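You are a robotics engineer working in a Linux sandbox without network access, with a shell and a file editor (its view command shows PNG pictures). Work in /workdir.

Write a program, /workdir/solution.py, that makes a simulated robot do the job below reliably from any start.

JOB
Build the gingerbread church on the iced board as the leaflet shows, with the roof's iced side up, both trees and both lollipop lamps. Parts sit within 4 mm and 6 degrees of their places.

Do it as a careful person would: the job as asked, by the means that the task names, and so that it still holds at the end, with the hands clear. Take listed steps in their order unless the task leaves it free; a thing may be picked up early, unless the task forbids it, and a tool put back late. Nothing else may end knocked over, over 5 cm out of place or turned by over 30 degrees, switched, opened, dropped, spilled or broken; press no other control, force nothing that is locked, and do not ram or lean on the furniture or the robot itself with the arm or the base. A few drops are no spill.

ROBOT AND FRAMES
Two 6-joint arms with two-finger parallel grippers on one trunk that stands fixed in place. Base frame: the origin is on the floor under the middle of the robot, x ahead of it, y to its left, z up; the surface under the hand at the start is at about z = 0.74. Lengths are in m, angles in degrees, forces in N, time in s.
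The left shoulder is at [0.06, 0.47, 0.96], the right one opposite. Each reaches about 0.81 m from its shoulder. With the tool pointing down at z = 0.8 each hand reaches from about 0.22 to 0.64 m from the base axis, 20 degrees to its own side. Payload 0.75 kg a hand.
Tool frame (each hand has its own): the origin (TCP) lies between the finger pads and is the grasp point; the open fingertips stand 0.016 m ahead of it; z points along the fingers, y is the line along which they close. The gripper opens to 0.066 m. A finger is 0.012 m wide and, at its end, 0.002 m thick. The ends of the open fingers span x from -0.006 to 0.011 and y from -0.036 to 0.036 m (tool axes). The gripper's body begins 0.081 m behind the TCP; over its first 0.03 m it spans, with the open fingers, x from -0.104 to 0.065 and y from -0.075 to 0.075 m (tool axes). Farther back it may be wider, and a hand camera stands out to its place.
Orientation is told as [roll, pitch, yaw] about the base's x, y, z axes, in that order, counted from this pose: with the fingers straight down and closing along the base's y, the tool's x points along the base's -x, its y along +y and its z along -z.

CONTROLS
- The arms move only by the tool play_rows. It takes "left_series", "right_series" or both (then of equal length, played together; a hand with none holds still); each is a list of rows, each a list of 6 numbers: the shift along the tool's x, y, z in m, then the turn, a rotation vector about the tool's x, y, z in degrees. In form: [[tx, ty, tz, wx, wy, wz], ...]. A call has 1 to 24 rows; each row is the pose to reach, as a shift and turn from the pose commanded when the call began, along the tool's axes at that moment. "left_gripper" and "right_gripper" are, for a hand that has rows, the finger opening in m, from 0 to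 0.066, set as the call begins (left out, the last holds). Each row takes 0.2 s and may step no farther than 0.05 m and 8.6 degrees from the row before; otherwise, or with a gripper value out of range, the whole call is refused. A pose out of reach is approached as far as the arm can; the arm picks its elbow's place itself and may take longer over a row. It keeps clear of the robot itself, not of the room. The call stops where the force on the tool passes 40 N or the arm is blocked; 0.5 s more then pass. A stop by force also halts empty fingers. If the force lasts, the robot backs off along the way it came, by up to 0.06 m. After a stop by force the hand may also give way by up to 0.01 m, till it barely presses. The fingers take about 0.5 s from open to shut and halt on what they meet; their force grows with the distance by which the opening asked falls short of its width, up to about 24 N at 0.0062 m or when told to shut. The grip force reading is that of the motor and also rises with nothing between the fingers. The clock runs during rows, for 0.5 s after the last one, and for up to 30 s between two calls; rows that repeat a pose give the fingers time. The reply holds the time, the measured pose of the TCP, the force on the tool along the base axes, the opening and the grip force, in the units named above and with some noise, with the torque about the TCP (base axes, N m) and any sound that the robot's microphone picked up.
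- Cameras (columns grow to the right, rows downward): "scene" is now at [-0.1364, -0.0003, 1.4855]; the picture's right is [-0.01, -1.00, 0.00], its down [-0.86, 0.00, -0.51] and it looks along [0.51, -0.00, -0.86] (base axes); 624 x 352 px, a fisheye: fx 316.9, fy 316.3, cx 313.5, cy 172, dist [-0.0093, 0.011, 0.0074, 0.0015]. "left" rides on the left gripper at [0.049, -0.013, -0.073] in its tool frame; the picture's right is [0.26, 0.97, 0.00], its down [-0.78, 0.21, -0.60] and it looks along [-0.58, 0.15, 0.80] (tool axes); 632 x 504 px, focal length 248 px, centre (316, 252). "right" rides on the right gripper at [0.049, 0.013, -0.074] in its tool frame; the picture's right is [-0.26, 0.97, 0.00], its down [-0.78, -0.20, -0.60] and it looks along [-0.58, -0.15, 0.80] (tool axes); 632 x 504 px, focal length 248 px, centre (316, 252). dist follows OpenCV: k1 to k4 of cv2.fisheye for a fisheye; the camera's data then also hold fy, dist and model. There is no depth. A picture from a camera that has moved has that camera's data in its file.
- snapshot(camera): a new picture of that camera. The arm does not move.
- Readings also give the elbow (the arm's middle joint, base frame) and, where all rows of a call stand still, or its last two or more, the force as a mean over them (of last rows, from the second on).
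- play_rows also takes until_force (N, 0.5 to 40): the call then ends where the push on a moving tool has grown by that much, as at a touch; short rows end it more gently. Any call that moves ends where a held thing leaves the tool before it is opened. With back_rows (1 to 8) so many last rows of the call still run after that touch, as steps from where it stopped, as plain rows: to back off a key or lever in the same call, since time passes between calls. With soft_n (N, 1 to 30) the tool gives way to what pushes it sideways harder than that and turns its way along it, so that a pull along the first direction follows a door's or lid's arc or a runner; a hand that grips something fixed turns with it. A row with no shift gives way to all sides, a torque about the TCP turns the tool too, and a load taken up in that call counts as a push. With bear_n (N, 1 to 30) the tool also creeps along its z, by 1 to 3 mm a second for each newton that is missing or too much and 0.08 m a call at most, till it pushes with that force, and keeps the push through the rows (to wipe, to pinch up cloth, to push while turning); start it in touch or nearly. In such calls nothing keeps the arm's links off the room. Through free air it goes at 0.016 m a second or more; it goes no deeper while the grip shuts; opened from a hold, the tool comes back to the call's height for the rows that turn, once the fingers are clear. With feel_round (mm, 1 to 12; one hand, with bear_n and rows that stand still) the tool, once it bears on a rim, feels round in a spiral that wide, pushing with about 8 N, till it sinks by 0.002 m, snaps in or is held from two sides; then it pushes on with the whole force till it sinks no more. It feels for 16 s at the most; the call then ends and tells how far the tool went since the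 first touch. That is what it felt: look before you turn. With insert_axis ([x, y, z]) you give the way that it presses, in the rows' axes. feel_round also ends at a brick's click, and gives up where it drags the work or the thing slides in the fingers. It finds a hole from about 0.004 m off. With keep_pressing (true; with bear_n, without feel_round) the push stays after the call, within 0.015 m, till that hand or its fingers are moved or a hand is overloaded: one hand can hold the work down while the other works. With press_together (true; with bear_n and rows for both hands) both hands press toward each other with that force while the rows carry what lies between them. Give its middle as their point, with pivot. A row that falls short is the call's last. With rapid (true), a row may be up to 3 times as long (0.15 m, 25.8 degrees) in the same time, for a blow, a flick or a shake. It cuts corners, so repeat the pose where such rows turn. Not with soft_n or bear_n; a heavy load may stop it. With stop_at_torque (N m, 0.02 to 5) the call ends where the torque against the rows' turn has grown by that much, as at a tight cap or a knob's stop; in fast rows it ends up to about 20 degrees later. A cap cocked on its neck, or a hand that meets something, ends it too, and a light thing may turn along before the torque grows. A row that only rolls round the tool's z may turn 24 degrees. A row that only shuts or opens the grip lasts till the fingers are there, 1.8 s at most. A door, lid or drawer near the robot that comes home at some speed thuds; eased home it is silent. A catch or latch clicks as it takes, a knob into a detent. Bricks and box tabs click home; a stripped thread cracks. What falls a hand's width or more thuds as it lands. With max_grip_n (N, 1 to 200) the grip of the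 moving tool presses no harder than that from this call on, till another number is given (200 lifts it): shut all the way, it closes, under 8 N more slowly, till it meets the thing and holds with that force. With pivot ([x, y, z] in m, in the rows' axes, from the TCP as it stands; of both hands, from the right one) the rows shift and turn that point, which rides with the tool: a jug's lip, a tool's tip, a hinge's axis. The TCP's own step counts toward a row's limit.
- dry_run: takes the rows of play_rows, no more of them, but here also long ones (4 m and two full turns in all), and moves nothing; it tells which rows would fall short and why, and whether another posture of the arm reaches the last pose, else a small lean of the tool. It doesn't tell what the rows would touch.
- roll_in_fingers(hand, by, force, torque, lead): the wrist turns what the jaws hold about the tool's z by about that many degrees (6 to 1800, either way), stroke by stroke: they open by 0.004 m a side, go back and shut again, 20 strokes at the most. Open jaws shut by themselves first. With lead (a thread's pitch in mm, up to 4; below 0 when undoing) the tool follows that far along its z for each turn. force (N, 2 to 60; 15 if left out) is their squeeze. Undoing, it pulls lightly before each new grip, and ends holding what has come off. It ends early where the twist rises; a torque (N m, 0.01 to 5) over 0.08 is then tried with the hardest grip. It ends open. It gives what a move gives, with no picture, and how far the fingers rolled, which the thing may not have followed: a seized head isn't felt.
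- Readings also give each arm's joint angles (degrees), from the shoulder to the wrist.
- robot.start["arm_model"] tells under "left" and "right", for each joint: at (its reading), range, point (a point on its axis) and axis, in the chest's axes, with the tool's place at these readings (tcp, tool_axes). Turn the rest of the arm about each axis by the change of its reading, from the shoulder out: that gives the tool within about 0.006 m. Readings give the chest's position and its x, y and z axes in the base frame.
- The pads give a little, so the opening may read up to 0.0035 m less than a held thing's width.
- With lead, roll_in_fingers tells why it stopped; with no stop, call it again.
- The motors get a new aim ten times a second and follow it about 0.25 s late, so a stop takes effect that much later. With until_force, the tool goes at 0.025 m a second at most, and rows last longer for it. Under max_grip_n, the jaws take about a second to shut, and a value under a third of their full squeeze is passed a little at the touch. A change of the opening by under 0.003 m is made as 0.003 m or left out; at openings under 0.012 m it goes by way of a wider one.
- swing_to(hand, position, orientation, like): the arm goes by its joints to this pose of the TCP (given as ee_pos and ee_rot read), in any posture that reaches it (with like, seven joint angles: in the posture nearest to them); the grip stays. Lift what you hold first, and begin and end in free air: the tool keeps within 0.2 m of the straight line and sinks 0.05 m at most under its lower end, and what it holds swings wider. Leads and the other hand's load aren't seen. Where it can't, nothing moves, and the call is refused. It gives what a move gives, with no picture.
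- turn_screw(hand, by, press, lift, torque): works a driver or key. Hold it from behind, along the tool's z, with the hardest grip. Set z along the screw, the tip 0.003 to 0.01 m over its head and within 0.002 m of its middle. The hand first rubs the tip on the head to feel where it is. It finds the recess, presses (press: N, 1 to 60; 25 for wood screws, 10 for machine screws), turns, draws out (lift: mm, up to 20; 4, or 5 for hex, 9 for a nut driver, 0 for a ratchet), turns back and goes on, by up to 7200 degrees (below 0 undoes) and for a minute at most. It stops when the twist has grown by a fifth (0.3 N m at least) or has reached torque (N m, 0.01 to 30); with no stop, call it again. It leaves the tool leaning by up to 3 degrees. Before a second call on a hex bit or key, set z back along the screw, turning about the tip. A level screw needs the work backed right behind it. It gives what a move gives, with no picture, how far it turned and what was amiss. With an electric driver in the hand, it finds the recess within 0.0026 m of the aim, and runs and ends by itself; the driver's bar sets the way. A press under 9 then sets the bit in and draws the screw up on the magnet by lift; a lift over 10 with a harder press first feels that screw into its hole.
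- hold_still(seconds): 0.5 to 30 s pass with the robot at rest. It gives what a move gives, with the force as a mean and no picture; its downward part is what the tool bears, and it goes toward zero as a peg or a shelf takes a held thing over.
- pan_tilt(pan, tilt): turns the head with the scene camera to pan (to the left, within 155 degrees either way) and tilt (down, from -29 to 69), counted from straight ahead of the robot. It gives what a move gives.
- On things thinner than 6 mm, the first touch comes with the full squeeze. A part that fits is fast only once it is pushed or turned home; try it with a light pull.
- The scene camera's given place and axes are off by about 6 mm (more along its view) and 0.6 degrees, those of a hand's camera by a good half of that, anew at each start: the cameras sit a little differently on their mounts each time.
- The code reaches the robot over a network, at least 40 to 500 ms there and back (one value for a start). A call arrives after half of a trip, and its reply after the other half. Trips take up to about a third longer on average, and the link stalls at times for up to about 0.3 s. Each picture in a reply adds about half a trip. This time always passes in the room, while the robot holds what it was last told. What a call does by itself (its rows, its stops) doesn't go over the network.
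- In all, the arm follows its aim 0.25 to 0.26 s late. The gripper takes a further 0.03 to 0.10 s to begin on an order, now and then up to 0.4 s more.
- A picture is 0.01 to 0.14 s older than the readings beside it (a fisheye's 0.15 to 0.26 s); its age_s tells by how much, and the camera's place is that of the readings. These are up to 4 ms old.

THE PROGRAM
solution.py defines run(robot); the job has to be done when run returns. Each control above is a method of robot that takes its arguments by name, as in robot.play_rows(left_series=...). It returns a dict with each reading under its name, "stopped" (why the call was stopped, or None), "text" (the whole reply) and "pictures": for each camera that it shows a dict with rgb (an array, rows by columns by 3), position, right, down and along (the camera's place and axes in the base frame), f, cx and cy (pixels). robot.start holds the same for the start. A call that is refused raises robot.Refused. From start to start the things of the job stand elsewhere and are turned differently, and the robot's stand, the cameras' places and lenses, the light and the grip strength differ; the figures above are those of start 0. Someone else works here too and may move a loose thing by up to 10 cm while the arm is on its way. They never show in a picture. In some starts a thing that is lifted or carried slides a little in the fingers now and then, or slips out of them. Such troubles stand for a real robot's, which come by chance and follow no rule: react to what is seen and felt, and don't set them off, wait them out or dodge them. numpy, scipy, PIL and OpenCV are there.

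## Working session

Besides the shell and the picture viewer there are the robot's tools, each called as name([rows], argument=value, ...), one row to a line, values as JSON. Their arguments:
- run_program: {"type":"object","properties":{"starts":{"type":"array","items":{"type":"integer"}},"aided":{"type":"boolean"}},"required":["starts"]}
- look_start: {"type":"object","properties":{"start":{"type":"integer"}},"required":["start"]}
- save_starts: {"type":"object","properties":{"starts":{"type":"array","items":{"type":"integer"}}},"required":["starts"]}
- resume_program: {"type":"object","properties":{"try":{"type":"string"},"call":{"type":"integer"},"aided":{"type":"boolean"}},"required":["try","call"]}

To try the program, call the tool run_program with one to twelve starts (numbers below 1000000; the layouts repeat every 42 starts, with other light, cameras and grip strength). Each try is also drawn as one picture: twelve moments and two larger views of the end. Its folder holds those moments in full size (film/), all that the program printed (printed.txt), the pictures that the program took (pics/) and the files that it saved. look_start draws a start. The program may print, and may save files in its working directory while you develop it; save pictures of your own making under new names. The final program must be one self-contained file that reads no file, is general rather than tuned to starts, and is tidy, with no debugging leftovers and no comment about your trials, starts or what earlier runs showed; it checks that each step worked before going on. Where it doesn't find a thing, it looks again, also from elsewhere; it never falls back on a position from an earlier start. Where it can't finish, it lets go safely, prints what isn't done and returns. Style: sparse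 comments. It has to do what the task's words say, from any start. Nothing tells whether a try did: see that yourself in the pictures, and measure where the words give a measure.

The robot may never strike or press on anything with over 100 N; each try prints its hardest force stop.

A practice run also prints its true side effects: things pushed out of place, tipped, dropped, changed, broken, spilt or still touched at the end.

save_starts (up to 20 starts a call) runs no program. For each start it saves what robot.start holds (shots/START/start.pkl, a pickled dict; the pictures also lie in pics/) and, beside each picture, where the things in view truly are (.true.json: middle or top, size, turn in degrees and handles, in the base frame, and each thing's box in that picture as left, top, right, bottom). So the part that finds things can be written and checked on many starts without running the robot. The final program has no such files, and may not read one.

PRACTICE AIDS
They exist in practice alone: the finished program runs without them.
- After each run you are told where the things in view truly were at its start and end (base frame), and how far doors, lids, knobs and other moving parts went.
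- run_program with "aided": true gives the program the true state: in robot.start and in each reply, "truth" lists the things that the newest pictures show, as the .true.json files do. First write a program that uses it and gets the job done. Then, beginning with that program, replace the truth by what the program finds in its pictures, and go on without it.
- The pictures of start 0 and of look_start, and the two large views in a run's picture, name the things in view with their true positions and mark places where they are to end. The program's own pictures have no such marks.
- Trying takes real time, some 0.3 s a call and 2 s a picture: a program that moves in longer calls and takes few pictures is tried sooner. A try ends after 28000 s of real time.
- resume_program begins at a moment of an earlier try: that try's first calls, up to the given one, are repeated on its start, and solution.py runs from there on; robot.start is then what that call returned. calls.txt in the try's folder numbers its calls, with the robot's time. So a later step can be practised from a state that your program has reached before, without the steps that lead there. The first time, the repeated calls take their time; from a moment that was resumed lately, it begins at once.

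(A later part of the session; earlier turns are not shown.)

```bash
cd /workdir && cat src/f_hand.py src/g_routes.py src/h_sight.py
```

```text
# ---------------------------------------------------------------- one arm

class Hand:
    """An arm with its calibration, its friction model and the pose last commanded."""

    RESIDUAL = spread(0.06, 0.35)
    WIDE, THIN = 66, 5

    def __init__(self, world, side, reply):
        self.world, self.side = world, side
        self.joints = Joints(world, side)
        self.tool = Body(world, 'tool', self.joints, EYE, self.RESIDUAL)
        self.mount = inv(read_tool(reply, side)) @ read_camera(reply['pictures'][side])
        self.camera = Body(world, 'camera', self.tool, self.mount, spread(0.5, (3, 3, 5)))
        self.joints.q = self.command = inverse(side, read_tool(reply, side))[0]
        self.held, self.width, self.opening, self.force, self.adrift = None, 0, self.WIDE, 0, False
        # Per joint, how far the command leads it: a constant, dry friction, sag by weight, friction by weight.
        self.lead = np.array([[0] * 6, [0.33, 0.03, 0.22, 0.1, 0.12, 0.28], [0, 1.35, 1.15, 5.5, 3.3, 2], [0, 0.78, 0.2, 1.5, 0.5, 0]]).T * DEG
        self.lead_P = np.array([np.diag((0.15 * row + [0.05 * DEG, 0.05 * DEG, 0, 0]) ** 2) for row in self.lead])
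        world.hands.append(self)

    @property
    def q(self):
        return self.joints.q + self.joints.local

    def read(self, tool):
        travel = apart(forward(self.side, self.joints.q), tool)
        self.joints.q = inverse(self.side, tool)[0]
        self.world.fade(self.tool, np.exp(-(travel[0] / 150 + travel[1] / 40)), self.RESIDUAL)

    def empty(self, width):
        """Whether the shut fingers' readings rule out a thing this wide between them."""
        return self.force < 0.8 if width < self.THIN else self.opening < max(width - 6.5, 0.5)

    def solve(self, T):
        return inverse(self.side, T @ inv(self.tool.local))

    def arm(self, q):
        return list(zip((UPPER_ARM_SHAPE, FOREARM_SHAPE), links(self.side, q)[1:]))

    def placed(self):
        return self.arm(self.q) + gripper(self.tool.pose, self.opening)

    def skin(self, q, opening=None, loaded=True):
        frames = links(self.side, q)
        parts = [(UPPER_ARM_SHAPE.skin[5:], frames[1]), (FOREARM_SHAPE.skin, frames[2]),
                 (gripper_skin(round(opening or self.opening)), frames[5] @ self.tool.local)]
        if self.held and loaded:
            parts.append((self.held.shape.skin, frames[5] @ self.tool.local @ self.held.local))
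        return np.concatenate([placed_skin(*p) for p in parts])

    def lead_terms(self, q, direction):
        load = weight_torques(self.side, q)
        return np.c_[np.ones(6), direction, load, direction * np.abs(load)]

    def learn(self, direction, travel):
        """Updates the friction model of the joints that have just slid to a stop."""
        self.lead_P[:, 0, 0] += (0.01 * DEG) ** 2
        for j in np.nonzero(direction * travel > 0.3 * DEG)[0]:
            h, P = self.lead_terms(self.joints.q, direction)[j], self.lead_P[j]
            gain = P @ h / (h @ P @ h + (0.2 * DEG) ** 2)
            self.lead[j] += gain * np.clip(self.command[j] - self.joints.q[j] - h @ self.lead[j], -0.4 * DEG, 0.4 * DEG)
            P -= np.outer(gain, h @ P)


def eased(count):
    """Progress from 0 to 1 in steps of at most 1 / count, slower at both ends."""
    steps = np.r_[0.3, 0.65, np.ones(max(0, int(np.ceil(count - 2.05)))), 0.65, 0.3, 0.15] if count > 1 else np.array([0.6, 0.4])
    return np.cumsum(steps) / steps.sum()


def between(A, B, t):
    return pose(A[:3, :3] @ expm(t * logm(inv(A) @ B))[:3, :3], A[:3, 3] + t * (B[:3, 3] - A[:3, 3]))


class Motion:
    """Plays joint paths as rows and keeps the readings."""

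    def __init__(self, robot):
        self.robot, self.world, self.reply = robot, World(), robot.start
        self.hands = [Hand(self.world, side, robot.start) for side in SIDES]

    def other(self, hand):
        return self.hands[hand is self.hands[0]]

    def holder(self, part):
        return next((hand for hand in self.hands if hand.held is part), None)

    def note(self, reply):
        self.reply = reply
        for hand in self.hands:
            hand.read(read_tool(reply, hand.side))
            hand.opening, hand.force = reply[hand.side + '_opening'] / MM, reply[hand.side + '_gripper_force']

    def anchor(self, hand, q):
        """An absolute move, after which the commanded pose is known."""
        hand.command, hand.adrift = q + dot(hand.lead_terms(q, np.zeros(6)), hand.lead), True
        T = forward(hand.side, hand.command)
        angles = Rotation.from_matrix((T @ DOWN)[:3, :3]).as_euler('xyz', degrees=True)
        like = np.insert(q * READING_SIGN[hand.side] / DEG, 2, 0)
        with contextlib.suppress(self.robot.Refused):
            self.note(self.robot.swing_to(hand=hand.side, position=T[:3, 3].tolist(), orientation=angles.tolist(), like=like.tolist()))
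            hand.adrift = bool(self.reply['stopped'])

    def play(self, hand, commands, opening=None, **options):
        if opening is not None:
            options[hand.side + '_gripper'] = float(opening * MM)
        for k in range(0, len(commands), 24):
            chunk, origin = commands[k:k + 24], inv(forward(hand.side, hand.command))
            twists = [logm(origin @ forward(hand.side, q)) for q in chunk]
            rows = [np.r_[t[3:], t[:3] / DEG].tolist() for t in twists]
            try:
                self.note(self.robot.play_rows(**{hand.side + '_series': rows}, **options))
                trouble = self.reply['stopped'] or ('out of reach' if 'out of reach' in self.reply['text'] else None)
            except self.robot.Refused as refusal:
                trouble = str(refusal)
            if trouble:
                self.anchor(hand, hand.joints.q)
                raise Failed('the %s arm stopped: %s' % (hand.side, trouble))
            hand.command = chunk[-1]

    def follow(self, hand, path, hold=1, **options):
        """Plays true joint angles, leading each joint by its sag and by its drag the way it is going."""
        path = np.array([hand.q, *path]) - hand.joints.local
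        direction, commands, turning = np.zeros(6), [], path[0].copy()
        for k in range(1, len(path)):
            ahead = path[min(k + 1, len(path) - 1)] - path[k - 1]
            new = np.where(np.abs(ahead) > 0.02 * DEG, np.sign(ahead), direction)
            turning, direction = np.where(new != direction, path[k - 1], turning), new
            commands.append(path[k] + dot(hand.lead_terms(path[k], direction), hand.lead))
        self.play(hand, commands + commands[-1:] * hold, **options)
        hand.learn(direction, hand.joints.q - turning)

    def joint_path(self, hand, corners, pace):
        path = []
        for a, b in zip([hand.q] + corners, corners):
            poses = [forward(hand.side, a + t * (b - a)) for t in np.linspace(0, 1, 7)]
            mm, degrees = 6 * np.max([apart(A, B) for A, B in zip(poses, poses[1:])], axis=0)
            path += [a + t * (b - a) for t in eased(max(mm / pace, max(degrees, np.abs(b - a).max() / DEG) / 7))]
        return path

    def line_path(self, hand, A, B, pace):
        mm, degrees = apart(A, B)
        path, margin = hand.solve(np.array([between(A, B, t) for t in eased(max(mm / pace, degrees / 4))]))
        if margin.min() < -5 or np.abs(np.diff([hand.q, *path], axis=0)).max() > 25 * DEG:
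            raise Failed('a straight move is out of reach')
        return list(path)

    def line(self, hand, T, pace=12, **options):
        self.follow(hand, self.line_path(hand, hand.tool.pose, T, pace), **options)

    def sink(self, hand, mm):
        """Goes on straight down with the lead unchanged, which is steadier than a new move."""
        self.play(hand, list(hand.command - hand.q + self.line_path(hand, hand.tool.pose, shift(z=-mm) @ hand.tool.pose, 2)))

    def grip(self, hand, opening, rows=2, **options):
        self.play(hand, [hand.command] * rows, opening, **options)


# ---------------------------------------------------------------- getting about

PLATFORM = Shape().box((500, 1400, 130), BLACK, shift(-45, 0, 705), step=900).done()
MAST = Shape().box((300, 400, 900), BLACK, shift(-180, 0, 800), step=900).done()
ARM_BASE = Shape().box((210, 210, 90), BLACK, shift(z=-135), step=900).box((110, 110, 70), BLACK, shift(z=-45), step=900).done()
TABLE_TOP = Shape().box((1000, 1800, 60), WOOD, shift(600, 0, 680), step=900).done()
LEAFLET = Shape().box((60, 520, 340), WHITE, shift(110, -220, -8) @ turn('y', 15) @ shift(30), step=900).done()
UNSEEN = Shape().box((400, 1400, 90), WOOD, shift(400, 0, 740), step=900).done()


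class Routes(Motion):
    """Moves through free air around everything that is known."""

    def __init__(self, robot):
        super().__init__(robot)
        self.rng = np.random.default_rng(0)
        self.leaflet_anchor, self.surveyed = None, False

    def home(self, hand):
        return inverse(hand.side, shift(370, 450 if hand.side == 'left' else -450, 1070) @ DOWN)[0]

    def obstacles(self, without=(), arms=(), extra=()):
        placed = self.world.placed(without) + [(PLATFORM, EYE), (MAST, EYE), (TABLE_TOP, EYE), *extra]
        placed += [(ARM_BASE, moved(EYE, SHOULDER[side])) for side in SIDES] + [s for hand in arms for s in hand.placed()]
        if self.leaflet_anchor is not None:
            placed.append((LEAFLET, self.leaflet_anchor))
        return Obstacles(placed + ([] if self.surveyed else [(UNSEEN, EYE)]))

    def route(self, hand, goal, margin):
        """Corners of a joint-space path; it may come as close as its two ends are only near them."""
        obstacles = self.obstacles([hand.held], [self.other(hand)])
        ends = [hand.q, goal]
        end_poses = [forward(hand.side, q) for q in ends]
        end_room = [obstacles.clearance(hand.skin(q), reach=margin) for q in ends]
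        if end_room[1] < 0:
            return None

        def free(q):
            T = forward(hand.side, q)
            need = min(margin, *(room - 1.5 + 0.12 * max(sum(apart(T, E)) - 15, 0) for E, room in zip(end_poses, end_room)))
            return joint_margin(q) > -8 and obstacles.clearance(hand.skin(q), reach=margin) >= need - 0.01

        @functools.cache
        def passable(i, j):
            a, b = nodes[i], nodes[j]
            count = int(np.abs(b - a) @ [0.55, 0.55, 0.4, 0.25, 0.25, 0.12] / (16 * MM)) + 2
            return all(free(a + t * (b - a)) for t in self.rng.permutation(np.arange(1, count + 1) / count))

        vias = [moved(T @ shift(z=-back), [0, 0, up * MM] + inward * MM * unit(SHOULDER[hand.side] - T[:3, 3]))
                for T in end_poses for back, up, inward in ((0, 45, 0), (45, 0, 0), (30, 110, 30), (0, 200, 70), (110, 30, 30))]
        qs, margins = inverse(hand.side, np.array(vias))
        raised = [np.r_[a[0], a[1] - up * DEG, a[2], b[3:]] for a in ends for up, b in ((10, a), (30, ends[0]), (30, ends[1]))]
        nodes = ends + list(qs[margins > 0]) + raised + [self.home(hand)]
        for _ in range(3):
            Q = np.array(nodes) * [1, 1, 1, 0.5, 0.6, 0.35]
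            lengths = norm(Q[:, None] - Q) + 0.12
            while True:
                before = shortest_path(lengths, indices=0, return_predecessors=True)[1]
                chain = [1]
                while before[chain[0]] >= 0:
                    chain.insert(0, int(before[chain[0]]))
                bad = next((edge for edge in zip(chain, chain[1:]) if not passable(*edge)), None)
                if not bad:
                    break
                lengths[bad] = lengths[bad[::-1]] = 0
            if len(chain) > 1:
                return [nodes[k] for k in chain[1:]]
            mixes = [nodes[a] + (nodes[b] - nodes[a]) * self.rng.random(6) - [0, 0.3, 0, 0, 0, 0] * self.rng.random(6)
                     for a, b in self.rng.integers(len(nodes), size=(24, 2))]
            nearby = [end + self.rng.normal(0, 9 * DEG, 6) for _ in range(12) for end in ends]
            for samples in (mixes, nearby):
                nodes += [q for q in np.clip(samples, LOWEST, HIGHEST) if free(q)][:8]
        return None

    def travel(self, hand, goal, opening=None):
        """Moves to true joint angles if there is a free way."""
        present, hand.opening = hand.opening, opening or hand.opening
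        corners = self.route(hand, goal, 22) or self.route(hand, goal, 10)
        hand.opening = present
        if corners:
            self.follow(hand, self.joint_path(hand, corners, 30 if hand.held else 42), opening=opening)
            if hand.adrift or apart(forward(hand.side, goal), forward(hand.side, hand.q))[0] > 8:
                self.anchor(hand, goal - hand.joints.local)
        return bool(corners)

    def go(self, hand, T, opening=None):
        goal, margin = hand.solve(T)
        if margin < -3 or not self.travel(hand, goal, opening):
            raise Failed('no free way for the %s arm' % hand.side)

    def park(self, hand):
        """Sends the arm home; the other one makes way first if it has to."""
        if np.abs(hand.q - self.home(hand)).max() > 4 * DEG and not self.travel(hand, self.home(hand)):
            self.travel(self.other(hand), self.home(self.other(hand)))
            self.go(hand, forward(hand.side, self.home(hand)))


# ---------------------------------------------------------------- finding things

RACKS = {
    'left tray': [(kind, shift(x, y)) for kind, x, ys in (('nave wall', 0, (0, 66)), ('gable', 0, (134, 200)),
                                                          ('roof panel', -170, (134, 200))) for y in ys]
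                 + [('candy cane', shift(-170, 66, 13) @ turn('y', 90))],
    'right tray': [(tier + kind, shift(x, -y)) for kind, x in ((' tower wall', 0), (' tree half', -115))
                   for tier, y in zip(('lower', 'lower', 'upper', 'upper'), RACK_PITCH)]
                  + [('cross', shift(-230, -185, 12) @ turn('z', 90))],
}
LOOSE = ('cap', 'spire', 'lollipop', 'lollipop')
RESTS = {'cap': [EYE], 'spire': [EYE, turn('y', 99)], 'lollipop': [turn('y', 83), EYE],
         'candy cane': [turn('y', 90)]}
PLATE_RESTS = [turn('x', 90), turn('x', -90), EYE]
TELLTALE = {'spire': WAFFLE, 'lollipop': YELLOW, 'cross': YELLOW, 'candy cane': RED, 'lower tree half': GREEN,
            'upper tree half': GREEN}


def template(items):
    return (np.concatenate([apply(T, SHAPES[kind].core[:24]) for kind, T in items]),
            np.concatenate([SHAPES[kind].core_hue[:24] for kind, _ in items]))


def board_template():
    icing = np.stack(np.meshgrid(np.linspace(-124, 124, 13), np.linspace(-92, 92, 10), [0]), -1).reshape(-1, 3) * MM
    beads = SHAPES['board'].balls[1::2, :3]
    icing = icing[norm(icing[:, None] - beads).min(1) > 13 * MM]
    return np.r_[icing, beads], np.r_[np.full(len(icing), BLUE), np.full(len(beads), WHITE)]


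class Sight(Routes):
    """Takes pictures, picks viewpoints and searches for things."""

    def __init__(self, robot):
        super().__init__(robot)
        world = self.world
        self.neck = Body(world, 'neck', None, EYE, spread(0, 0))
        self.head = Body(world, 'camera', self.neck, EYE, spread(0.6, (5, 5, 9)))
        self.board, *self.trays = (Body(world, kind, None, EYE, spread(0, 0)) for kind in ('board', *RACKS))
        self.parts = [Body(world, kind, tray, T, spread((0.5, 0.2, 5 if kind == 'cross' else 0.4), (0.7, 0.3, 0.3)))
                      for tray in self.trays for kind, T in RACKS[tray.kind]]
        self.parts += [Body(world, kind, None, EYE, spread(0, 0)) for kind in LOOSE]
        self.things = [self.board, *self.trays, *self.parts]
        for b in self.things:
            b.known = False
        self.gains, self.roughly_known = {}, set()
        self.lens = {side: Picture(robot.start['pictures'][side], np.ones(3)) for side in SIDES}

    def picture(self, name, camera):
        data = self.robot.snapshot(camera=name)['pictures'][name]
        if name == 'scene':
            self.neck.local = read_camera(data)
        else:
            hand = self.hands[SIDES.index(name)]
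            hand.read(read_camera(data) @ inv(hand.mount))
        if name not in self.gains:
            self.gains[name] = Picture(data, np.ones(3)).balance(camera.pose)
        return Picture(data, self.gains[name])

    def look(self, hand, suspects=()):
        """Takes a picture and fits what is near; the suspects may have slid or been pushed."""
        picture, eye = self.picture(hand.side, hand.camera), hand.camera.pose[:3, 3]
        near = [b for b in self.things if norm(b.middle - eye) < 380 * MM and not {b, b.parent} & self.roughly_known]
        saved = self.world.save()
        self.world.absorb(picture, hand.camera, [b for b in self.things if b in suspects or b in near])
        if not self.surveyed and self.world.agreement() < World.GOOD - 0.05:
            self.world.load(saved)
            return None
        for body in suspects:
            if body.seen > 25 and body.fit < World.GOOD:
                if body.parent in [h.tool for h in self.hands]:
                    self.world.refit(picture, hand.camera, body, spread((1.5, 7, 1.5), (4, 0.5, 4)), body.parent.pose)
                else:
                    sigma = spread(3, 4) if body in self.parts else level(3, 8)
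                    self.world.refit(picture, hand.camera, body, sigma, moved(EYE, body.middle))
        for body in self.things:
            if body.seen > 40:
                body.strikes = 0 if body.fit > World.GOOD else body.strikes + (body.fit < World.FAIR)
        return picture

    def find_big(self, picture, body):
        """Searches the head camera's picture for the board or a tray with what stands in its racks."""
        standing = [(b.kind, b.local) for b in self.parts if b.parent is body]
        if body is self.board:
            points = [np.concatenate(column) for column in zip(board_template(), *[template([item]) for item in standing])]
            T, spans = shift(450, 50, 750), (250, 400, 180)
        else:
            points, T, spans = template(standing), shift(500, 300 if body is self.trays[0] else -100, 748), (220, 330, 36)
        for steps, blur in (((12, 12, 9), 3), ((4, 4, 3), 1.5), ((1.5, 1.5, 1), 1)):
            score, T = picture.sweep(self.head.pose, *points, T, spans, steps, blur)
            spans = 1.5 * np.array(steps)
        if body is self.board:
            score, T = max((picture.sweep(self.head.pose, *points, T @ turn('z', a), (8, 8, 3), (2, 2, 1), 1) for a in (0, 180)),
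                           key=lambda found: found[0])
        if score < 0.25:
            return False
        self.world.attach(body, None, T, level(2.5, 14))
        self.roughly_known.add(body)  # A glimpse of its corner would be matched wrongly.
        for b in self.parts:
            b.known |= b.parent is body
        return True

    def hunt(self, body, picture, camera):
        """Tries resting poses at each unexplained patch of the body's colour. Returns whether one fitted."""
        world, shape, eye = self.world, body.shape, camera.pose
        hue, body.known = TELLTALE.get(body.kind, BROWN), False
        count, labels, stats, _ = cv2.connectedComponentsWithStats((picture.hue_map(hue, 1) > 0.6).astype(np.uint8))
        scenery, guesses = world.scenery(eye), []
        for k in 1 + np.argsort(-stats[1:, 4])[:30]:
            if stats[k, 4] < 12:
                break
            rays = picture.rays(eye, self.rng.permutation(np.argwhere(labels == k)[:, ::-1])[:300])
            rays = rays[np.isin(scenery.hue[scenery.cast(rays)[1]], (ANY, WOOD, BLUE, WHITE))]
            if len(rays) < max(10, min(stats[k, 4], 300) / 4) or rays[:, 2].mean() > -0.2:
                continue
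            for rest in RESTS.get(body.kind, PLATE_RESTS):
                anchor = apply(rest, shape.core[shape.core_hue == hue].mean(0))
                height = TABLE + 5 * MM + anchor[2] - apply(rest, shape.corners)[:, 2].min()
                spot = eye[:3, 3] + rays.mean(0) * (height - eye[2, 3]) / rays[:, 2].mean()
                if 0.15 < spot[0] < 0.75 and abs(spot[1]) < 0.85 and norm(spot - eye[:3, 3]) < 0.45:
                    points, step = apply(rest, shape.core) - anchor, 1 + shape.radius / MM / 20
                    score, T = picture.sweep(eye, points, shape.core_hue, moved(EYE, spot), (4 * step, 4 * step, 180), (step, step, 4), 1)
                    guesses.append((score, T @ moved(rest, -anchor)))
        saved, best = world.save(), (0, None, 0)
        others = [b for b in self.parts if b.known]
        for score, T in sorted(guesses, key=lambda guess: -guess[0])[:4]:
            if score < 0.45:
                break
            for sigma in (spread((4, 4, 12), 4), spread((2, 2, 5), 2.5)):
                world.attach(body, camera, T, sigma, moved(EYE, apply(T, shape.middle)))
                world.update(picture, camera, [body], guess=world.coarse_step(picture, camera, [body]))
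                T = body.pose
            evidence, core = (body.fit - 0.5) * body.seen, apply(T, shape.core)
            if body.fit > 0.58 and evidence > max(best[0], 8) and picture.shows(picture.pixels(eye, core)).all():
                if all(np.mean(b.shape.distance(apply(inv(b.pose), core)) < MM) < 0.1 for b in others):
                    best = evidence, world.save(), body.fit
            world.load(saved)
        if best[1]:
            body.fit = best[2]
            world.load(best[1])
            world.detach(body)
            world.loosen(body, spread(3, 3), moved(EYE, body.middle))
        return body.known

    def viewpoints(self, hand, focus, distances, count, extra=(), elevations=(8, 70), room=15):
        """Free postures whose camera has the focus before or between the open fingers."""
        azimuth, elevation, roll, aim, distance = self.rng.uniform(*zip((0, 360), elevations, (0, 360), (4, 32), distances), (3000, 5)).T
        sight = Rotation.from_euler('ZYZ', np.c_[azimuth, 90 + elevation, roll], degrees=True)
        poses = np.tile(EYE, (len(aim), 1, 1))
        poses[:, :3, :3] = (sight * Rotation.from_rotvec(np.outer(aim, [0, DEG, 0]))).as_matrix()
        poses[:, :3, 3] = focus - sight.apply(np.outer(distance, [0, 0, MM])) - poses[:, :3, :3] @ hand.camera.local[:3, 3]
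        qs, margins = hand.solve(poses)
        obstacles = self.obstacles(arms=[self.other(hand)], extra=extra)
        free = (q for q in qs[margins > 5][:400] if obstacles.clearance(hand.skin(q, Hand.WIDE), reach=room + 1) > room)
        return list(itertools.islice(free, count))

    def best_views(self, hand, bodies, error, candidates):
        """Sorts postures by the variance that a picture of the bodies would leave in `error` (rows over the state)."""
        world, present, ranked = self.world, hand.joints.q, []
        G = np.concatenate([world.jacobian(b) for b in bodies])
        prior, cross = G @ world.P @ G.T, error @ world.P @ G.T
        for q in candidates:
            hand.joints.q = q - hand.joints.local
            found = world.outlines(self.lens[hand.side], hand.camera, bodies, 0)
            wobble = np.tile(adjoint(hand.camera.pose) * spread(0.15, 0.6), (len(bodies), 1))
            H = np.zeros_like(prior)
            for b, o in found.items():
                k = slice(6 * bodies.index(b), 6 * bodies.index(b) + 6)
                H[k, k] = (o.jacobian.T * o.trust * np.where(o.faint, 0.1, 0.7)) @ o.jacobian
            noise = wobble @ wobble.T + block_diag(*[sight_error(b, hand.camera.pose) for b in bodies])
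            gain = np.linalg.solve(np.eye(len(H)) + H @ (prior + noise), H)
            left = np.trace(error @ world.P @ error.T - cross @ gain @ cross.T)
            ranked.append(np.sqrt(max(left, 0)) * (1 + 0.05 * norm(hand.joints.q - present)))
        hand.joints.q = present
        return [candidates[k] for k in np.argsort(ranked)]

    def watch(self, hand, focus, bodies, error, distances=(140, 270), suspects=(), **limits):
        """Takes a picture from the most telling viewpoint that the arm can get to."""
        self.roughly_known -= set(bodies)
        for q in self.best_views(hand, bodies, error, self.viewpoints(hand, focus, distances, 24, **limits))[:4]:
            if self.travel(hand, q, Hand.WIDE):
                return self.look(hand, suspects)
        return None

    def error_rows(self, body, others, frame, levers):
        """Rows over the state: the body's error against the others, in mm, at a frame with these levers for turns."""
        J = self.world.jacobian(body) - np.mean([self.world.jacobian(b) for b in others], axis=0)
        return np.r_[levers, np.ones(3) / MM][:, None] * (adjoint(inv(frame)) @ J)

    def uncertainty(self, error):
        return np.sqrt(np.trace(error @ self.world.P @ error.T))
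```

```bash
cd /workdir && cat src/i_plan.py src/d_kin.py
```

```text
# ---------------------------------------------------------------- grasps and hand-overs

SPINS = [turn('z', a) for a in range(0, 360, 15)]
SYMMETRIES = {'roof panel': [EYE], 'cap': SPINS[::6], 'spire': SPINS, 'lollipop': SPINS,
              'candy cane': SPINS + [S @ turn('x', 180) for S in SPINS]}
# Where round things may be held: height on the axis, width, cost.
BARRELS = {'lollipop': [(58, 17.8, 0), (40, 4.1, 14), (28, 4.1, 14), (18, 4.1, 15)],
           'spire': [(74, 17, 0), (55, 22.5, 0.6), (40, 28.4, 0.6), (25, 34.3, 0.6), (7, 39.2, 0.5)],
           'candy cane': [(z, 11.8, z / 40) for z in (0, 15, 30, 45)]}
# Where plates may be held by their edges: x, z, width.
EDGES = {'gable': [(53.3, 46, 19.3)], 'nave wall': [(64.3, 25, 11.2)], 'lower tree half': [(0, 5, 51.8)],
         'upper tree half': [(0, 5, 51.8)], 'lower tower wall': [(0, 72, 32.6), (28.8, 72, 10.2)],
         'upper tower wall': [(0, 53, 32.6), (28.8, 53, 10.2)], 'cross': [(0, 23.5, 27.6), (0, 10, 8.2), (0, 33, 8.2)]}
PAD = np.array([(x, 0, z) for x in (-1, 3, 7) for z in (-6, -1, 4, 9, 14)]) * MM
BACK_OFF, ROOM_TO_GRASP, ROOM_TO_LET_GO = 45, 16, 9


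def symmetries(kind):
    return np.array(SYMMETRIES.get(kind, SPINS[::12]))


def face_grasps(shape, sides):
    run, pitch = np.arange(-110, 110), min(10, shape.radius / MM / 6)
    for tilt, offset in itertools.product(range(-120, 121, 15), np.arange(-7, 8) * pitch):
        start = moved(EYE, shape.middle) @ turn('y', tilt) @ DOWN @ shift(offset)
        inside = shape.distance(apply(start, np.outer(run, [0, 0, MM]))) < 0
        for depth, side in itertools.product((-6, 3, 12) if inside.any() else (), sides):
            G = start @ shift(z=run[inside.argmax()] + depth) @ side @ shift(-3)
            cover = np.mean(shape.distance(apply(G, PAD)) < 0)
            if cover > 0.45:
                yield G, 6, 6 * (1 - cover) ** 2 + abs(G[0, 3]) / (50 * MM) + abs(tilt) / 150


def edge_grasps(kind):
    for (x, z, width), angle, side in itertools.product(EDGES.get(kind, ()), range(0, 360, 15), (90, -90)):
        for reach in (5, 13.8) if kind == 'cross' else (13.8,) if 45 <= angle % 180 <= 135 else ():
            G = shift(x, 0, z) @ turn('x', angle) @ DOWN @ turn('z', side) @ shift(-3, 0, -reach)
            yield G, width, (0.6 + reach / 15 if kind == 'cross' else 4) + abs(angle % 180 - 90) / 100


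def round_grasps(kind):
    for (height, width, cost), tilt, reach in itertools.product(BARRELS[kind], range(-135, 136, 15), (1, 6, 10, 12.5)):
        yield shift(z=height) @ turn('y', tilt) @ DOWN @ shift(-3, 0, -reach), width, cost + (reach / 11) ** 3 / 2 + abs(tilt) / 150


def cap_grasps():
    for tilt, offset, reach in itertools.product(range(-75, 76, 15), (-20, -10, 0, 10, 20), (8, 12)):
        yield shift(offset, 0, 2.5) @ turn('y', tilt) @ DOWN @ shift(-3, 0, -reach), 58, abs(offset) / 25 + abs(tilt) / 100
    for spin, tilt, side in itertools.product((0, 45), (-20, 0, 20), SPINS[::12]):
        yield turn('z', spin) @ shift(0, 23.3, 9) @ turn('y', tilt) @ DOWN @ side @ shift(-3, 0, -12.5), 6, 2


@functools.cache
def grasps(kind):
    """Tool poses in the part's frame, the widths held, and costs."""
    shape = SHAPES[kind]
    found = (round_grasps(kind) if kind in BARRELS else cap_grasps() if kind == 'cap' else
             [*face_grasps(shape, SPINS[::12] if kind == 'roof panel' else [EYE]), *edge_grasps(kind)])
    found = [(G, width, cost) for G, width, cost in found if shape.clearance(gripper_skin(round(width) + 2), G, 3) > -0.3]
    if kind in BARRELS:
        found = [(G, width, cost) for G, width, cost in found for skin in [gripper_skin(opened(kind, width, ROOM_TO_LET_GO))]
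                 if all(shape.clearance(skin, G @ shift(z=-back), 3) > 2 for back in (10, 20, 30, 40))]
    return [np.array(column) for column in zip(*found)]


def gripper_balls(G, widths):
    """A rough hull of the gripper at each grasp: centres and radii."""
    balls = np.array([(x, e * y, z, r) for x, y, z, r in ((3, 3, 8, 4), (2, 5, -8, 9), (0, 14, -45, 20), (0, 52, -92, 24))
                      for e in (1, -1)] + [(0, 0, -110, 36), (-70, 0, -115, 30), (46, 0, -86, 17), (0, 0, -170, 34)], float)
    centres = balls[:, :3] + widths[:, None, None] / 2 * np.outer(np.r_[[1, -1] * 3, [0] * 6], [0, 1, 0])
    return (centres @ G[:, :3, :3].transpose(0, 2, 1) + G[:, None, :3, 3] / MM).astype(np.float32), balls[:, 3]


def pair_costs(kind, G, widths, H, other_widths):
    """For each grasp G and each grasp H: a cost of holding both at once, and which symmetry H takes for it."""
    (A, radii), stride = gripper_balls(G, widths), 3 if kind in BARRELS else 1
    S = symmetries(kind)[::stride]
    room = np.full((len(S), len(G), len(H)), 40, np.float32)
    for s, turned in enumerate(S):
        B = gripper_balls(turned @ H, other_widths)[0]
        for a, b in itertools.product(range(len(radii)), repeat=2):
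            squares = dot(A[:, a], A[:, a])[:, None] + dot(B[:, b], B[:, b]) - 2 * A[:, a] @ B[:, b].T
            np.minimum(room[s], np.sqrt(np.abs(squares)) - radii[a] - radii[b], out=room[s])
    # Fingers that point at each other from left and right suit the two arms best.
    cosine = np.einsum('ai,sbi->sab', G[:, :3, 2], (S[:, None] @ H)[..., :3, 2])
    costs = np.where(room > 7, 3 + 16 / np.maximum(room, 7) + 1.5 * np.abs(cosine + 0.3), np.inf)
    return costs.min(0).astype(np.float32), (stride * costs.argmin(0)).astype(np.int8)


@functools.cache
def all_pair_costs(kind):
    return pair_costs(kind, *grasps(kind)[:2], *grasps(kind)[:2])


def reach_cost(hand, ways):
    """Of a series of tool poses (first axis) that the arm is to pass in straight lines."""
    q, margin = hand.solve(ways)
    margin = np.where(np.abs(q - q[0]).max((0, -1)) < 50 * DEG, margin.min(0), -1)
    return np.where(margin > 2, (np.maximum(22 - margin, 0) / 12) ** 2, np.inf)


def opened(kind, width, room):
    """The opening around a width; a finger that goes into a slot has little room."""
    in_slot = kind.endswith(('wall', 'gable')) and width > 6
    return min(round(width) + (min(room, 5) if in_slot else room), Hand.WIDE)


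class Stage:
    """The ways to hold a part where it is picked up or set down; clearance is checked only on demand."""

    def __init__(self, hands, poses, extras, G, widths, openings, lift, obstacles, graze=0.8):
        self.hands, self.poses, self.widths, self.openings = hands, poses, widths, openings
        self.obstacles, self.graze = obstacles, graze
        T = poses[:, None] @ G
        self.ways = np.array([T, T @ shift(z=-15), T @ shift(z=-BACK_OFF), *(shift(z=lift * t) @ T for t in (0.15, 0.5, 1))])
        self.options = np.array([[reach_cost(hand, ways) for ways in self.ways.swapaxes(0, 1)] for hand in hands]) + extras
        self.costs, self.chosen = self.options.min(1), {}

    def check(self, h, g):
        hand, options = self.hands[h], self.options[h, :, g]
        order = np.argsort(options)[:np.isfinite(options).sum()]
        centres, radii = gripper_balls(self.ways[0, order, g], np.full(len(order), self.openings[g]))
        room = self.obstacles.distance(centres.reshape(-1, 3) * MM, 36 * MM).reshape(-1, len(radii)) / MM
        self.costs[h, g], self.chosen[h, g] = np.inf, None
        for s in order[(room > 0.7 * radii).all(1)][:12]:
            least = 7
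            for k, q in enumerate(hand.solve(self.ways[:, s, g])[0]):
                skin = hand.skin(q, self.openings[g] if k < 3 else self.widths[g], loaded=False)
                least = min(least, self.obstacles.clearance(skin, reach=7))
                cost = options[s] + (7 - least) ** 2 / 15 + 8 * max(0.8 - least, 0)
                if least < -self.graze or cost > self.costs[h, g] - 0.2:
                    break
            else:
                self.costs[h, g], self.chosen[h, g] = cost, self.poses[s]

    def settle(self, rest):
        """Checks the cheapest holds, given the cost of the rest of the way, until the best one is sure."""
        while True:
            h, g = np.unravel_index((self.costs + rest).argmin(), self.costs.shape)
            if (self.costs + rest)[h, g] == np.inf:
                return None
            if (h, g) in self.chosen:
                return h, g
            self.check(h, g)


class Planner(Sight):
    """Chooses the chain of grasps that takes a part to its place."""

    def meeting(self, kind, giver, G, width, H, other_width, obstacles):
        """A pose of the part in which the other hand can take it by H."""
        taker = self.other(giver)
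        for (A, a), (B, b) in itertools.permutations(((G, width), (H, other_width))):
            holding, coming = Obstacles(gripper(A, a)), gripper_skin(opened(kind, b, ROOM_TO_GRASP))
            if any(holding.clearance(coming, B @ shift(z=-back), 12) < 3.5 + back / 6 for back in (0, 20, BACK_OFF)):
                return None
        T = np.tile(EYE, (2500, 1, 1))
        T[:, :3, :3] = Rotation.from_quat(self.rng.standard_normal((len(T), 4))).as_matrix()
        T[:, :3, 3] = self.rng.uniform([0.3, -0.12, 0.9], [0.42, 0.12, 1.08], (len(T), 3))
        cost = 6 * T[:, 2, 3] + sum(reach_cost(hand, np.array([T @ K, T @ K @ shift(z=-BACK_OFF)]))
                                    for hand, K in ((giver, G), (taker, H)))
        for k in np.argsort(cost)[:min(25, np.isfinite(cost).sum())]:
            postures = [(hand, hand.solve(T[k] @ np.array([K, K @ shift(z=-BACK_OFF)]))[0]) for hand, K in ((giver, G), (taker, H))]
            skins = [np.concatenate([hand.skin(q, Hand.WIDE, False) for q in qs]) for hand, qs in postures]
            arms = [Obstacles([link for q in qs for link in hand.arm(q)]) for hand, qs in postures]
            if all(o.clearance(skin) > 22 for o, skin in zip([obstacles] * 3 + arms, [placed_skin(SHAPES[kind].skin, T[k])] + skins + skins[::-1])):
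                return T[k]
        return None

    def picking(self, part, G, widths, costs, lift):
        upright = turn('z', np.arctan2(part.pose[2, 1], part.pose[2, 0]) / DEG * (part.kind in BARRELS))
        openings = [opened(part.kind, w, ROOM_TO_LET_GO) for w in widths]
        return Stage(self.hands, part.pose @ upright @ symmetries(part.kind), costs, G, widths, openings, lift,
                     self.obstacles([part]), 0.8 if part.parent else 2.8)

    def plan(self, part, goal):
        """Returns the holds (hand, grasp, width, the part's pose when taken), the pose to let go at, and the cost."""
        kind, holder = part.kind, self.holder(part)
        G, widths, costs = grasps(kind)
        jitter = min(goal.setbacks, 1.5) * np.random.default_rng(goal.setbacks).random(len(costs))
        costs = np.where(widths < Hand.THIN, np.inf, costs + jitter)
        pairs, turns = all_pair_costs(kind)
        if holder:
            row = pair_costs(kind, inv(part.local)[None], np.array([holder.width]), G, widths)
            G, widths, costs = np.r_[G, [inv(part.local)]], np.r_[widths, holder.width], np.r_[costs, 0]
            pairs, turns = np.pad(np.r_[pairs, row[0]], ((0, 0), (0, 1)), constant_values=np.inf), np.r_[turns, row[1]]
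        obstacles, S, target = self.obstacles([part]), symmetries(kind), self.board.pose @ goal.target()
        openings = [opened(kind, w, ROOM_TO_LET_GO) for w in widths]
        releases = np.array([R @ turned for R, _ in goal.releases for turned in S])
        place = Stage(self.hands, target @ releases, np.repeat([c for _, c in goal.releases], len(S))[:, None] + 2 * costs, G,
                      widths, openings, goal.hover, obstacles)
        pick = self.picking(part, G, widths, 0.7 * costs, 40)
        if holder:
            first = self.hands.index(holder), len(G) - 1
            pick.costs[:] = np.inf
            pick.costs[first], pick.chosen[first] = 0, part.pose
        pairs, meetings = np.array([pairs + 0.7 * costs] * 2, np.float32), {}
        for _ in range(150):
            chain = cheapest_chain(pick, pairs, place)
            if not chain:
                break
            steps = [(h, a, b) for (h, a), (_, b) in zip(chain, chain[1:])]
            for h, a, b in set(steps) - set(meetings):
                meetings[h, a, b] = self.meeting(kind, self.hands[h], G[a], widths[a], S[turns[a, b]] @ G[b], widths[b], obstacles)
                if meetings[h, a, b] is None:
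                    alike = [(norm(G[:, :3, 3] - G[k, :3, 3]) < 11 * MM) & (norm(G[:, :3, :3] - G[k, :3, :3]).max(1) < 0.1)
                             for k in (a, b)]
                    pairs[h] += 0.4 * np.outer(*alike)
                    pairs[h, a, b] = np.inf
            if all(meetings[step] is not None for step in steps):
                (h, g), twist = chain[0], inv(part.pose) @ pick.chosen[chain[0]]
                holds = [(self.hands[h], twist @ G[g], widths[g], part.pose)]
                for h, a, b in steps:
                    at, twist = meetings[h, a, b] @ inv(twist), twist @ S[turns[a, b]]
                    holds.append((self.hands[1 - h], twist @ G[b], widths[b], at))
                cost = pick.costs[chain[0]] + 12 * len(steps) + place.costs[chain[-1]]
                return holds, inv(target) @ place.chosen[chain[-1]] @ inv(twist), cost
        return [], None, np.inf


def cheapest_chain(pick, pairs, place):
    """The (hand, grasp) pairs from picking to placing, with at most three hand-overs."""
    def spread_out(costs, matrices):
        stages = [costs]
        for _ in range(3):
            stages.append(np.array([(c[c < np.inf, None] + m[c < np.inf]).min(0, initial=np.inf)
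                                    for c, m in zip(stages[-1], matrices)])[::-1])
        return np.array(stages)

    while True:
        arrivals = spread_out(pick.costs.astype(np.float32), pairs)
        last = place.settle(arrivals.min(0))
        if not last:
            return None
        chain = [last]
        for before in arrivals[:arrivals[:, last[0], last[1]].argmin()][::-1]:
            h, g = 1 - chain[0][0], chain[0][1]
            chain.insert(0, (h, (before[h] + pairs[h, :, g]).argmin()))
        if chain[0] in pick.chosen:
            return chain
        pick.check(*chain[0])
        pick.settle(spread_out(place.costs.astype(np.float32), pairs[::-1].transpose(0, 2, 1)).min(0))


# ---------------------------------------------------------------- the leaflet

class Goal:
    """A place on the board.

    `gates` are the heights (top, bottom) above the release between which the way is tight;
    `slack` is how far the part may be set off the middle of its supports."""

    def __init__(self, kind, at, gates, supports=(), releases=((EYE, 0),), slack=0):
        self.kind, self.at, self.gates, self.supports, self.releases = kind, at, gates, supports, releases
        self.hover, self.slack, self.part, self.setbacks = gates[0][0] + 13, slack, None, 0
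        self.play, self.nudges, self.askew = (5, 12, 0.62) if kind == 'lollipop' else (0.8, 3, 0.75 if slack else 0.9)
        self.lag = 1.8 if supports and kind != 'cross' else 3

    def ahead(self, height):
        """The gates that a part at this height has not yet passed."""
        return [(top, bottom) for top, bottom in self.gates if height > bottom - 3.5 or not bottom]

    def miss(self, at=None):
        """How far the part is from its place, as a share of what is allowed."""
        off, middle = inv(self.at if at is None else at) @ self.part.local, self.part.shape.middle
        degrees = np.arccos(min(off[2, 2], 1)) / DEG if self.kind in BARRELS else apart(off, EYE)[1]
        return max(norm(apply(off, middle) - middle) / (4 * MM), degrees / 6)

    def crooked(self):
        """Whether the part stands off in a way that putting it in anew would mend."""
        return self.miss() > self.askew and all(g.part for g in self.supports) and self.miss(self.target()) > self.askew - 0.42

    def toward_place(self):
        """A shift of the target, in mm, that keeps the errors of stacked parts from adding up."""
        off = (self.at - self.target())[:2, 3] / MM
        return off * min(1, self.slack / (norm(off) + 0.01))

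    def target(self, lift=0):
        """The place on the board, shifted and turned to suit where the supports really stand."""
        rows, offsets = [[0, 0, 2 * MM]], [0]
        for support in self.supports:
            point = apply(inv(support.at), self.at[:3, 3] + [0, 0, lift * MM]) * [1, 0, 1]
            nominal = apply(support.at, point)
            x, y, _ = nominal - self.at[:3, 3]
            rows += [[1, 0, -y], [0, 1, x]]
            offsets += list(apply(support.part.local, point) - nominal)[:2]
        x, y, yaw = np.linalg.lstsq(np.array(rows), np.array(offsets))[0]
        return pose((turn('z', yaw / DEG) @ self.at)[:3, :3], self.at[:3, 3] + [x, y, 0])


def leaflet():
    across, tower, nave = turn('z', 90), shift(TOWER_U, AXIS_V), shift(NAVE_U, AXIS_V)
    gables = [Goal('gable', shift(u, AXIS_V) @ across, [(8, 0)]) for u in GABLE_U]
    naves = [Goal('nave wall', nave @ shift(y=v), [(76, 68), (41, 33), (0, 0)], gables) for v in (40, -40)]
    lower = [Goal('lower tower wall', tower @ shift(u) @ across, [(8, 0)]) for u in (20, -20)]
    upper = [Goal('upper tower wall', tower @ shift(y=v), [(125, 125), (62, 62), (0, 0)], lower) for v in (20, -20)]
    roof = [Goal('roof panel', nave @ turn('z', a) @ shift(0, -54.3, 57.6) @ turn('x', -45) @ shift(y=-2.93), [(7, 0)], gables,
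                 [(shift(0, 2.93, 0.5) @ turn('x', tilt) @ shift(y=-2.93), tilt / 5) for tilt in (1, 5, 9, 12, 15, 18)], 0.2)
            for a in (180, 0)]
    cap = Goal('cap', tower @ shift(z=125.4), [(6, 0)], lower + upper, slack=0.7)
    cane = Goal('candy cane', nave @ shift(z=117.3) @ turn('y', 90), [(4, 0)], gables,
                [(shift(-rise), rise / 4) for rise in (0, 2, 4)], 0.2)
    spire = Goal('spire', tower @ shift(z=130.7), [(8, 0)], [cap], slack=0.5)
    cross = Goal('cross', tower @ shift(z=211.5), [(9, 0)], [spire], [(shift(z=3.5), 0)], 0.7)
    trunks = [Goal('lower tree half', shift(u, FRONT_V), [(8, 0)]) for u in TREE_U]
    lamps = [Goal('lollipop', shift(u, FRONT_V), [(9, 0)], releases=[(shift(z=4.2), 0)]) for u in LAMP_U[::-1]]
    crowns = [Goal('upper tree half', trunk.at @ across, [(42, 42), (14, 0)], [trunk], [(shift(z=20), 0)]) for trunk in trunks]
    return [*gables, *naves, *lower, *upper, *roof, cap, cane, spire, cross, *trunks, *crowns, *lamps]


# ---------------------------------------------------------------- arm kinematics

SHOULDER = {'left': np.array([0.06, 0.47, 0.96]), 'right': np.array([0.06, -0.47, 0.96])}
READING_SIGN = {'left': np.array([-1, 1, 1, -1, 1, -1]), 'right': np.ones(6)}
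LOWEST, HIGHEST = np.array([-150, -95, 20, -168, 12, -168]) * DEG, np.array([150, 66, 172, 168, 121, 168]) * DEG
UPPER_ARM, BEND, FOREARM, WRIST = np.hypot(0.05955, 0.3), np.arctan2(0.05955, 0.3), 0.3, 0.1997
DOWN = np.diag([-1.0, 1, -1, 1])


def links(side, q):
    """The frame of each joint; the last one is the tool."""
    a = q / DEG
    waist = moved(turn('z', a[0]), SHOULDER[side])
    shoulder = waist @ turn('y', a[1])
    elbow = shoulder @ shift(59.55, 0, 300) @ turn('y', a[2])
    roll = elbow @ shift(z=FOREARM / MM) @ turn('z', a[3])
    wrist = roll @ turn('y', a[4])
    return waist, shoulder, elbow, roll, wrist, wrist @ turn('z', a[5]) @ shift(z=WRIST / MM)


def forward(side, q):
    return links(side, q)[-1]


def joint_twists(side, q):
    return np.array([adjoint(T)[:, k] for T, k in zip(links(side, q), (2, 1, 1, 2, 1, 2))]).T


def weight_torques(side, q):
    """What the weights of upper arm, forearm and hand put on each joint, in kg m."""
    frames, twists = links(side, q), joint_twists(side, q)
    masses = (1, 0.8, (0.03, 0, 0.2)), (2, 0.8, (0, 0, 0.17)), (5, 1, (-0.015, 0, -0.11))
    return sum(mass * (np.arange(6) <= k) * (np.cross(twists[:3].T, apply(frames[k], np.array(at)))[:, 2] + twists[5])
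               for k, mass, at in masses)


def joint_margin(q):
    """In degrees, to the nearest limit; the wrist also has to keep off the waist's axis."""
    radius = UPPER_ARM * np.sin(q[..., 1] + BEND) + FOREARM * np.sin(q[..., 1] + q[..., 2])
    return np.minimum(np.minimum(q - LOWEST, HIGHEST - q).min(-1) / DEG, (radius / MM - 90) / 4)


def inverse(side, T):
    """Joint angles for tool poses (any leading shape), and their margin."""
    w = T[..., :3, 3] - WRIST * T[..., :3, 2] - SHOULDER[side]
    waist = np.arctan2(w[..., 1], w[..., 0])
    cosine = (dot(w, w) - UPPER_ARM ** 2 - FOREARM ** 2) / (2 * UPPER_ARM * FOREARM)
    fold = np.arccos(np.clip(cosine, -1, 1))
    slope = np.arctan2(norm(w[..., :2]), w[..., 2]) - np.arctan2(FOREARM * np.sin(fold), UPPER_ARM + FOREARM * np.cos(fold))
    c, s, cp, sp = np.cos(waist), np.sin(waist), np.cos(slope + fold), np.sin(slope + fold)
    M = np.stack([c * cp, s * cp, -sp, -s, c, 0 * c, c * sp, s * sp, cp], -1).reshape(c.shape + (3, 3)) @ T[..., :3, :3]
    q = np.stack([waist, slope - BEND, fold + BEND, np.arctan2(M[..., 1, 2], M[..., 0, 2]),
                  np.arccos(np.clip(M[..., 2, 2], -1, 1)), np.arctan2(M[..., 2, 1], -M[..., 2, 0])], -1)
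    return q, joint_margin(q) - 100 * np.maximum(cosine - 1, 0)


def read_tool(reply, side):
    roll, pitch, yaw = reply[side + '_ee_rot']
    return moved(turn('z', yaw) @ turn('y', pitch) @ turn('x', roll) @ DOWN, reply[side + '_ee_pos'])


def read_camera(data):
    u, _, v = np.linalg.svd(np.array([data['right'], data['down'], data['along']]).T)
    return pose(u @ v, data['position'])
```

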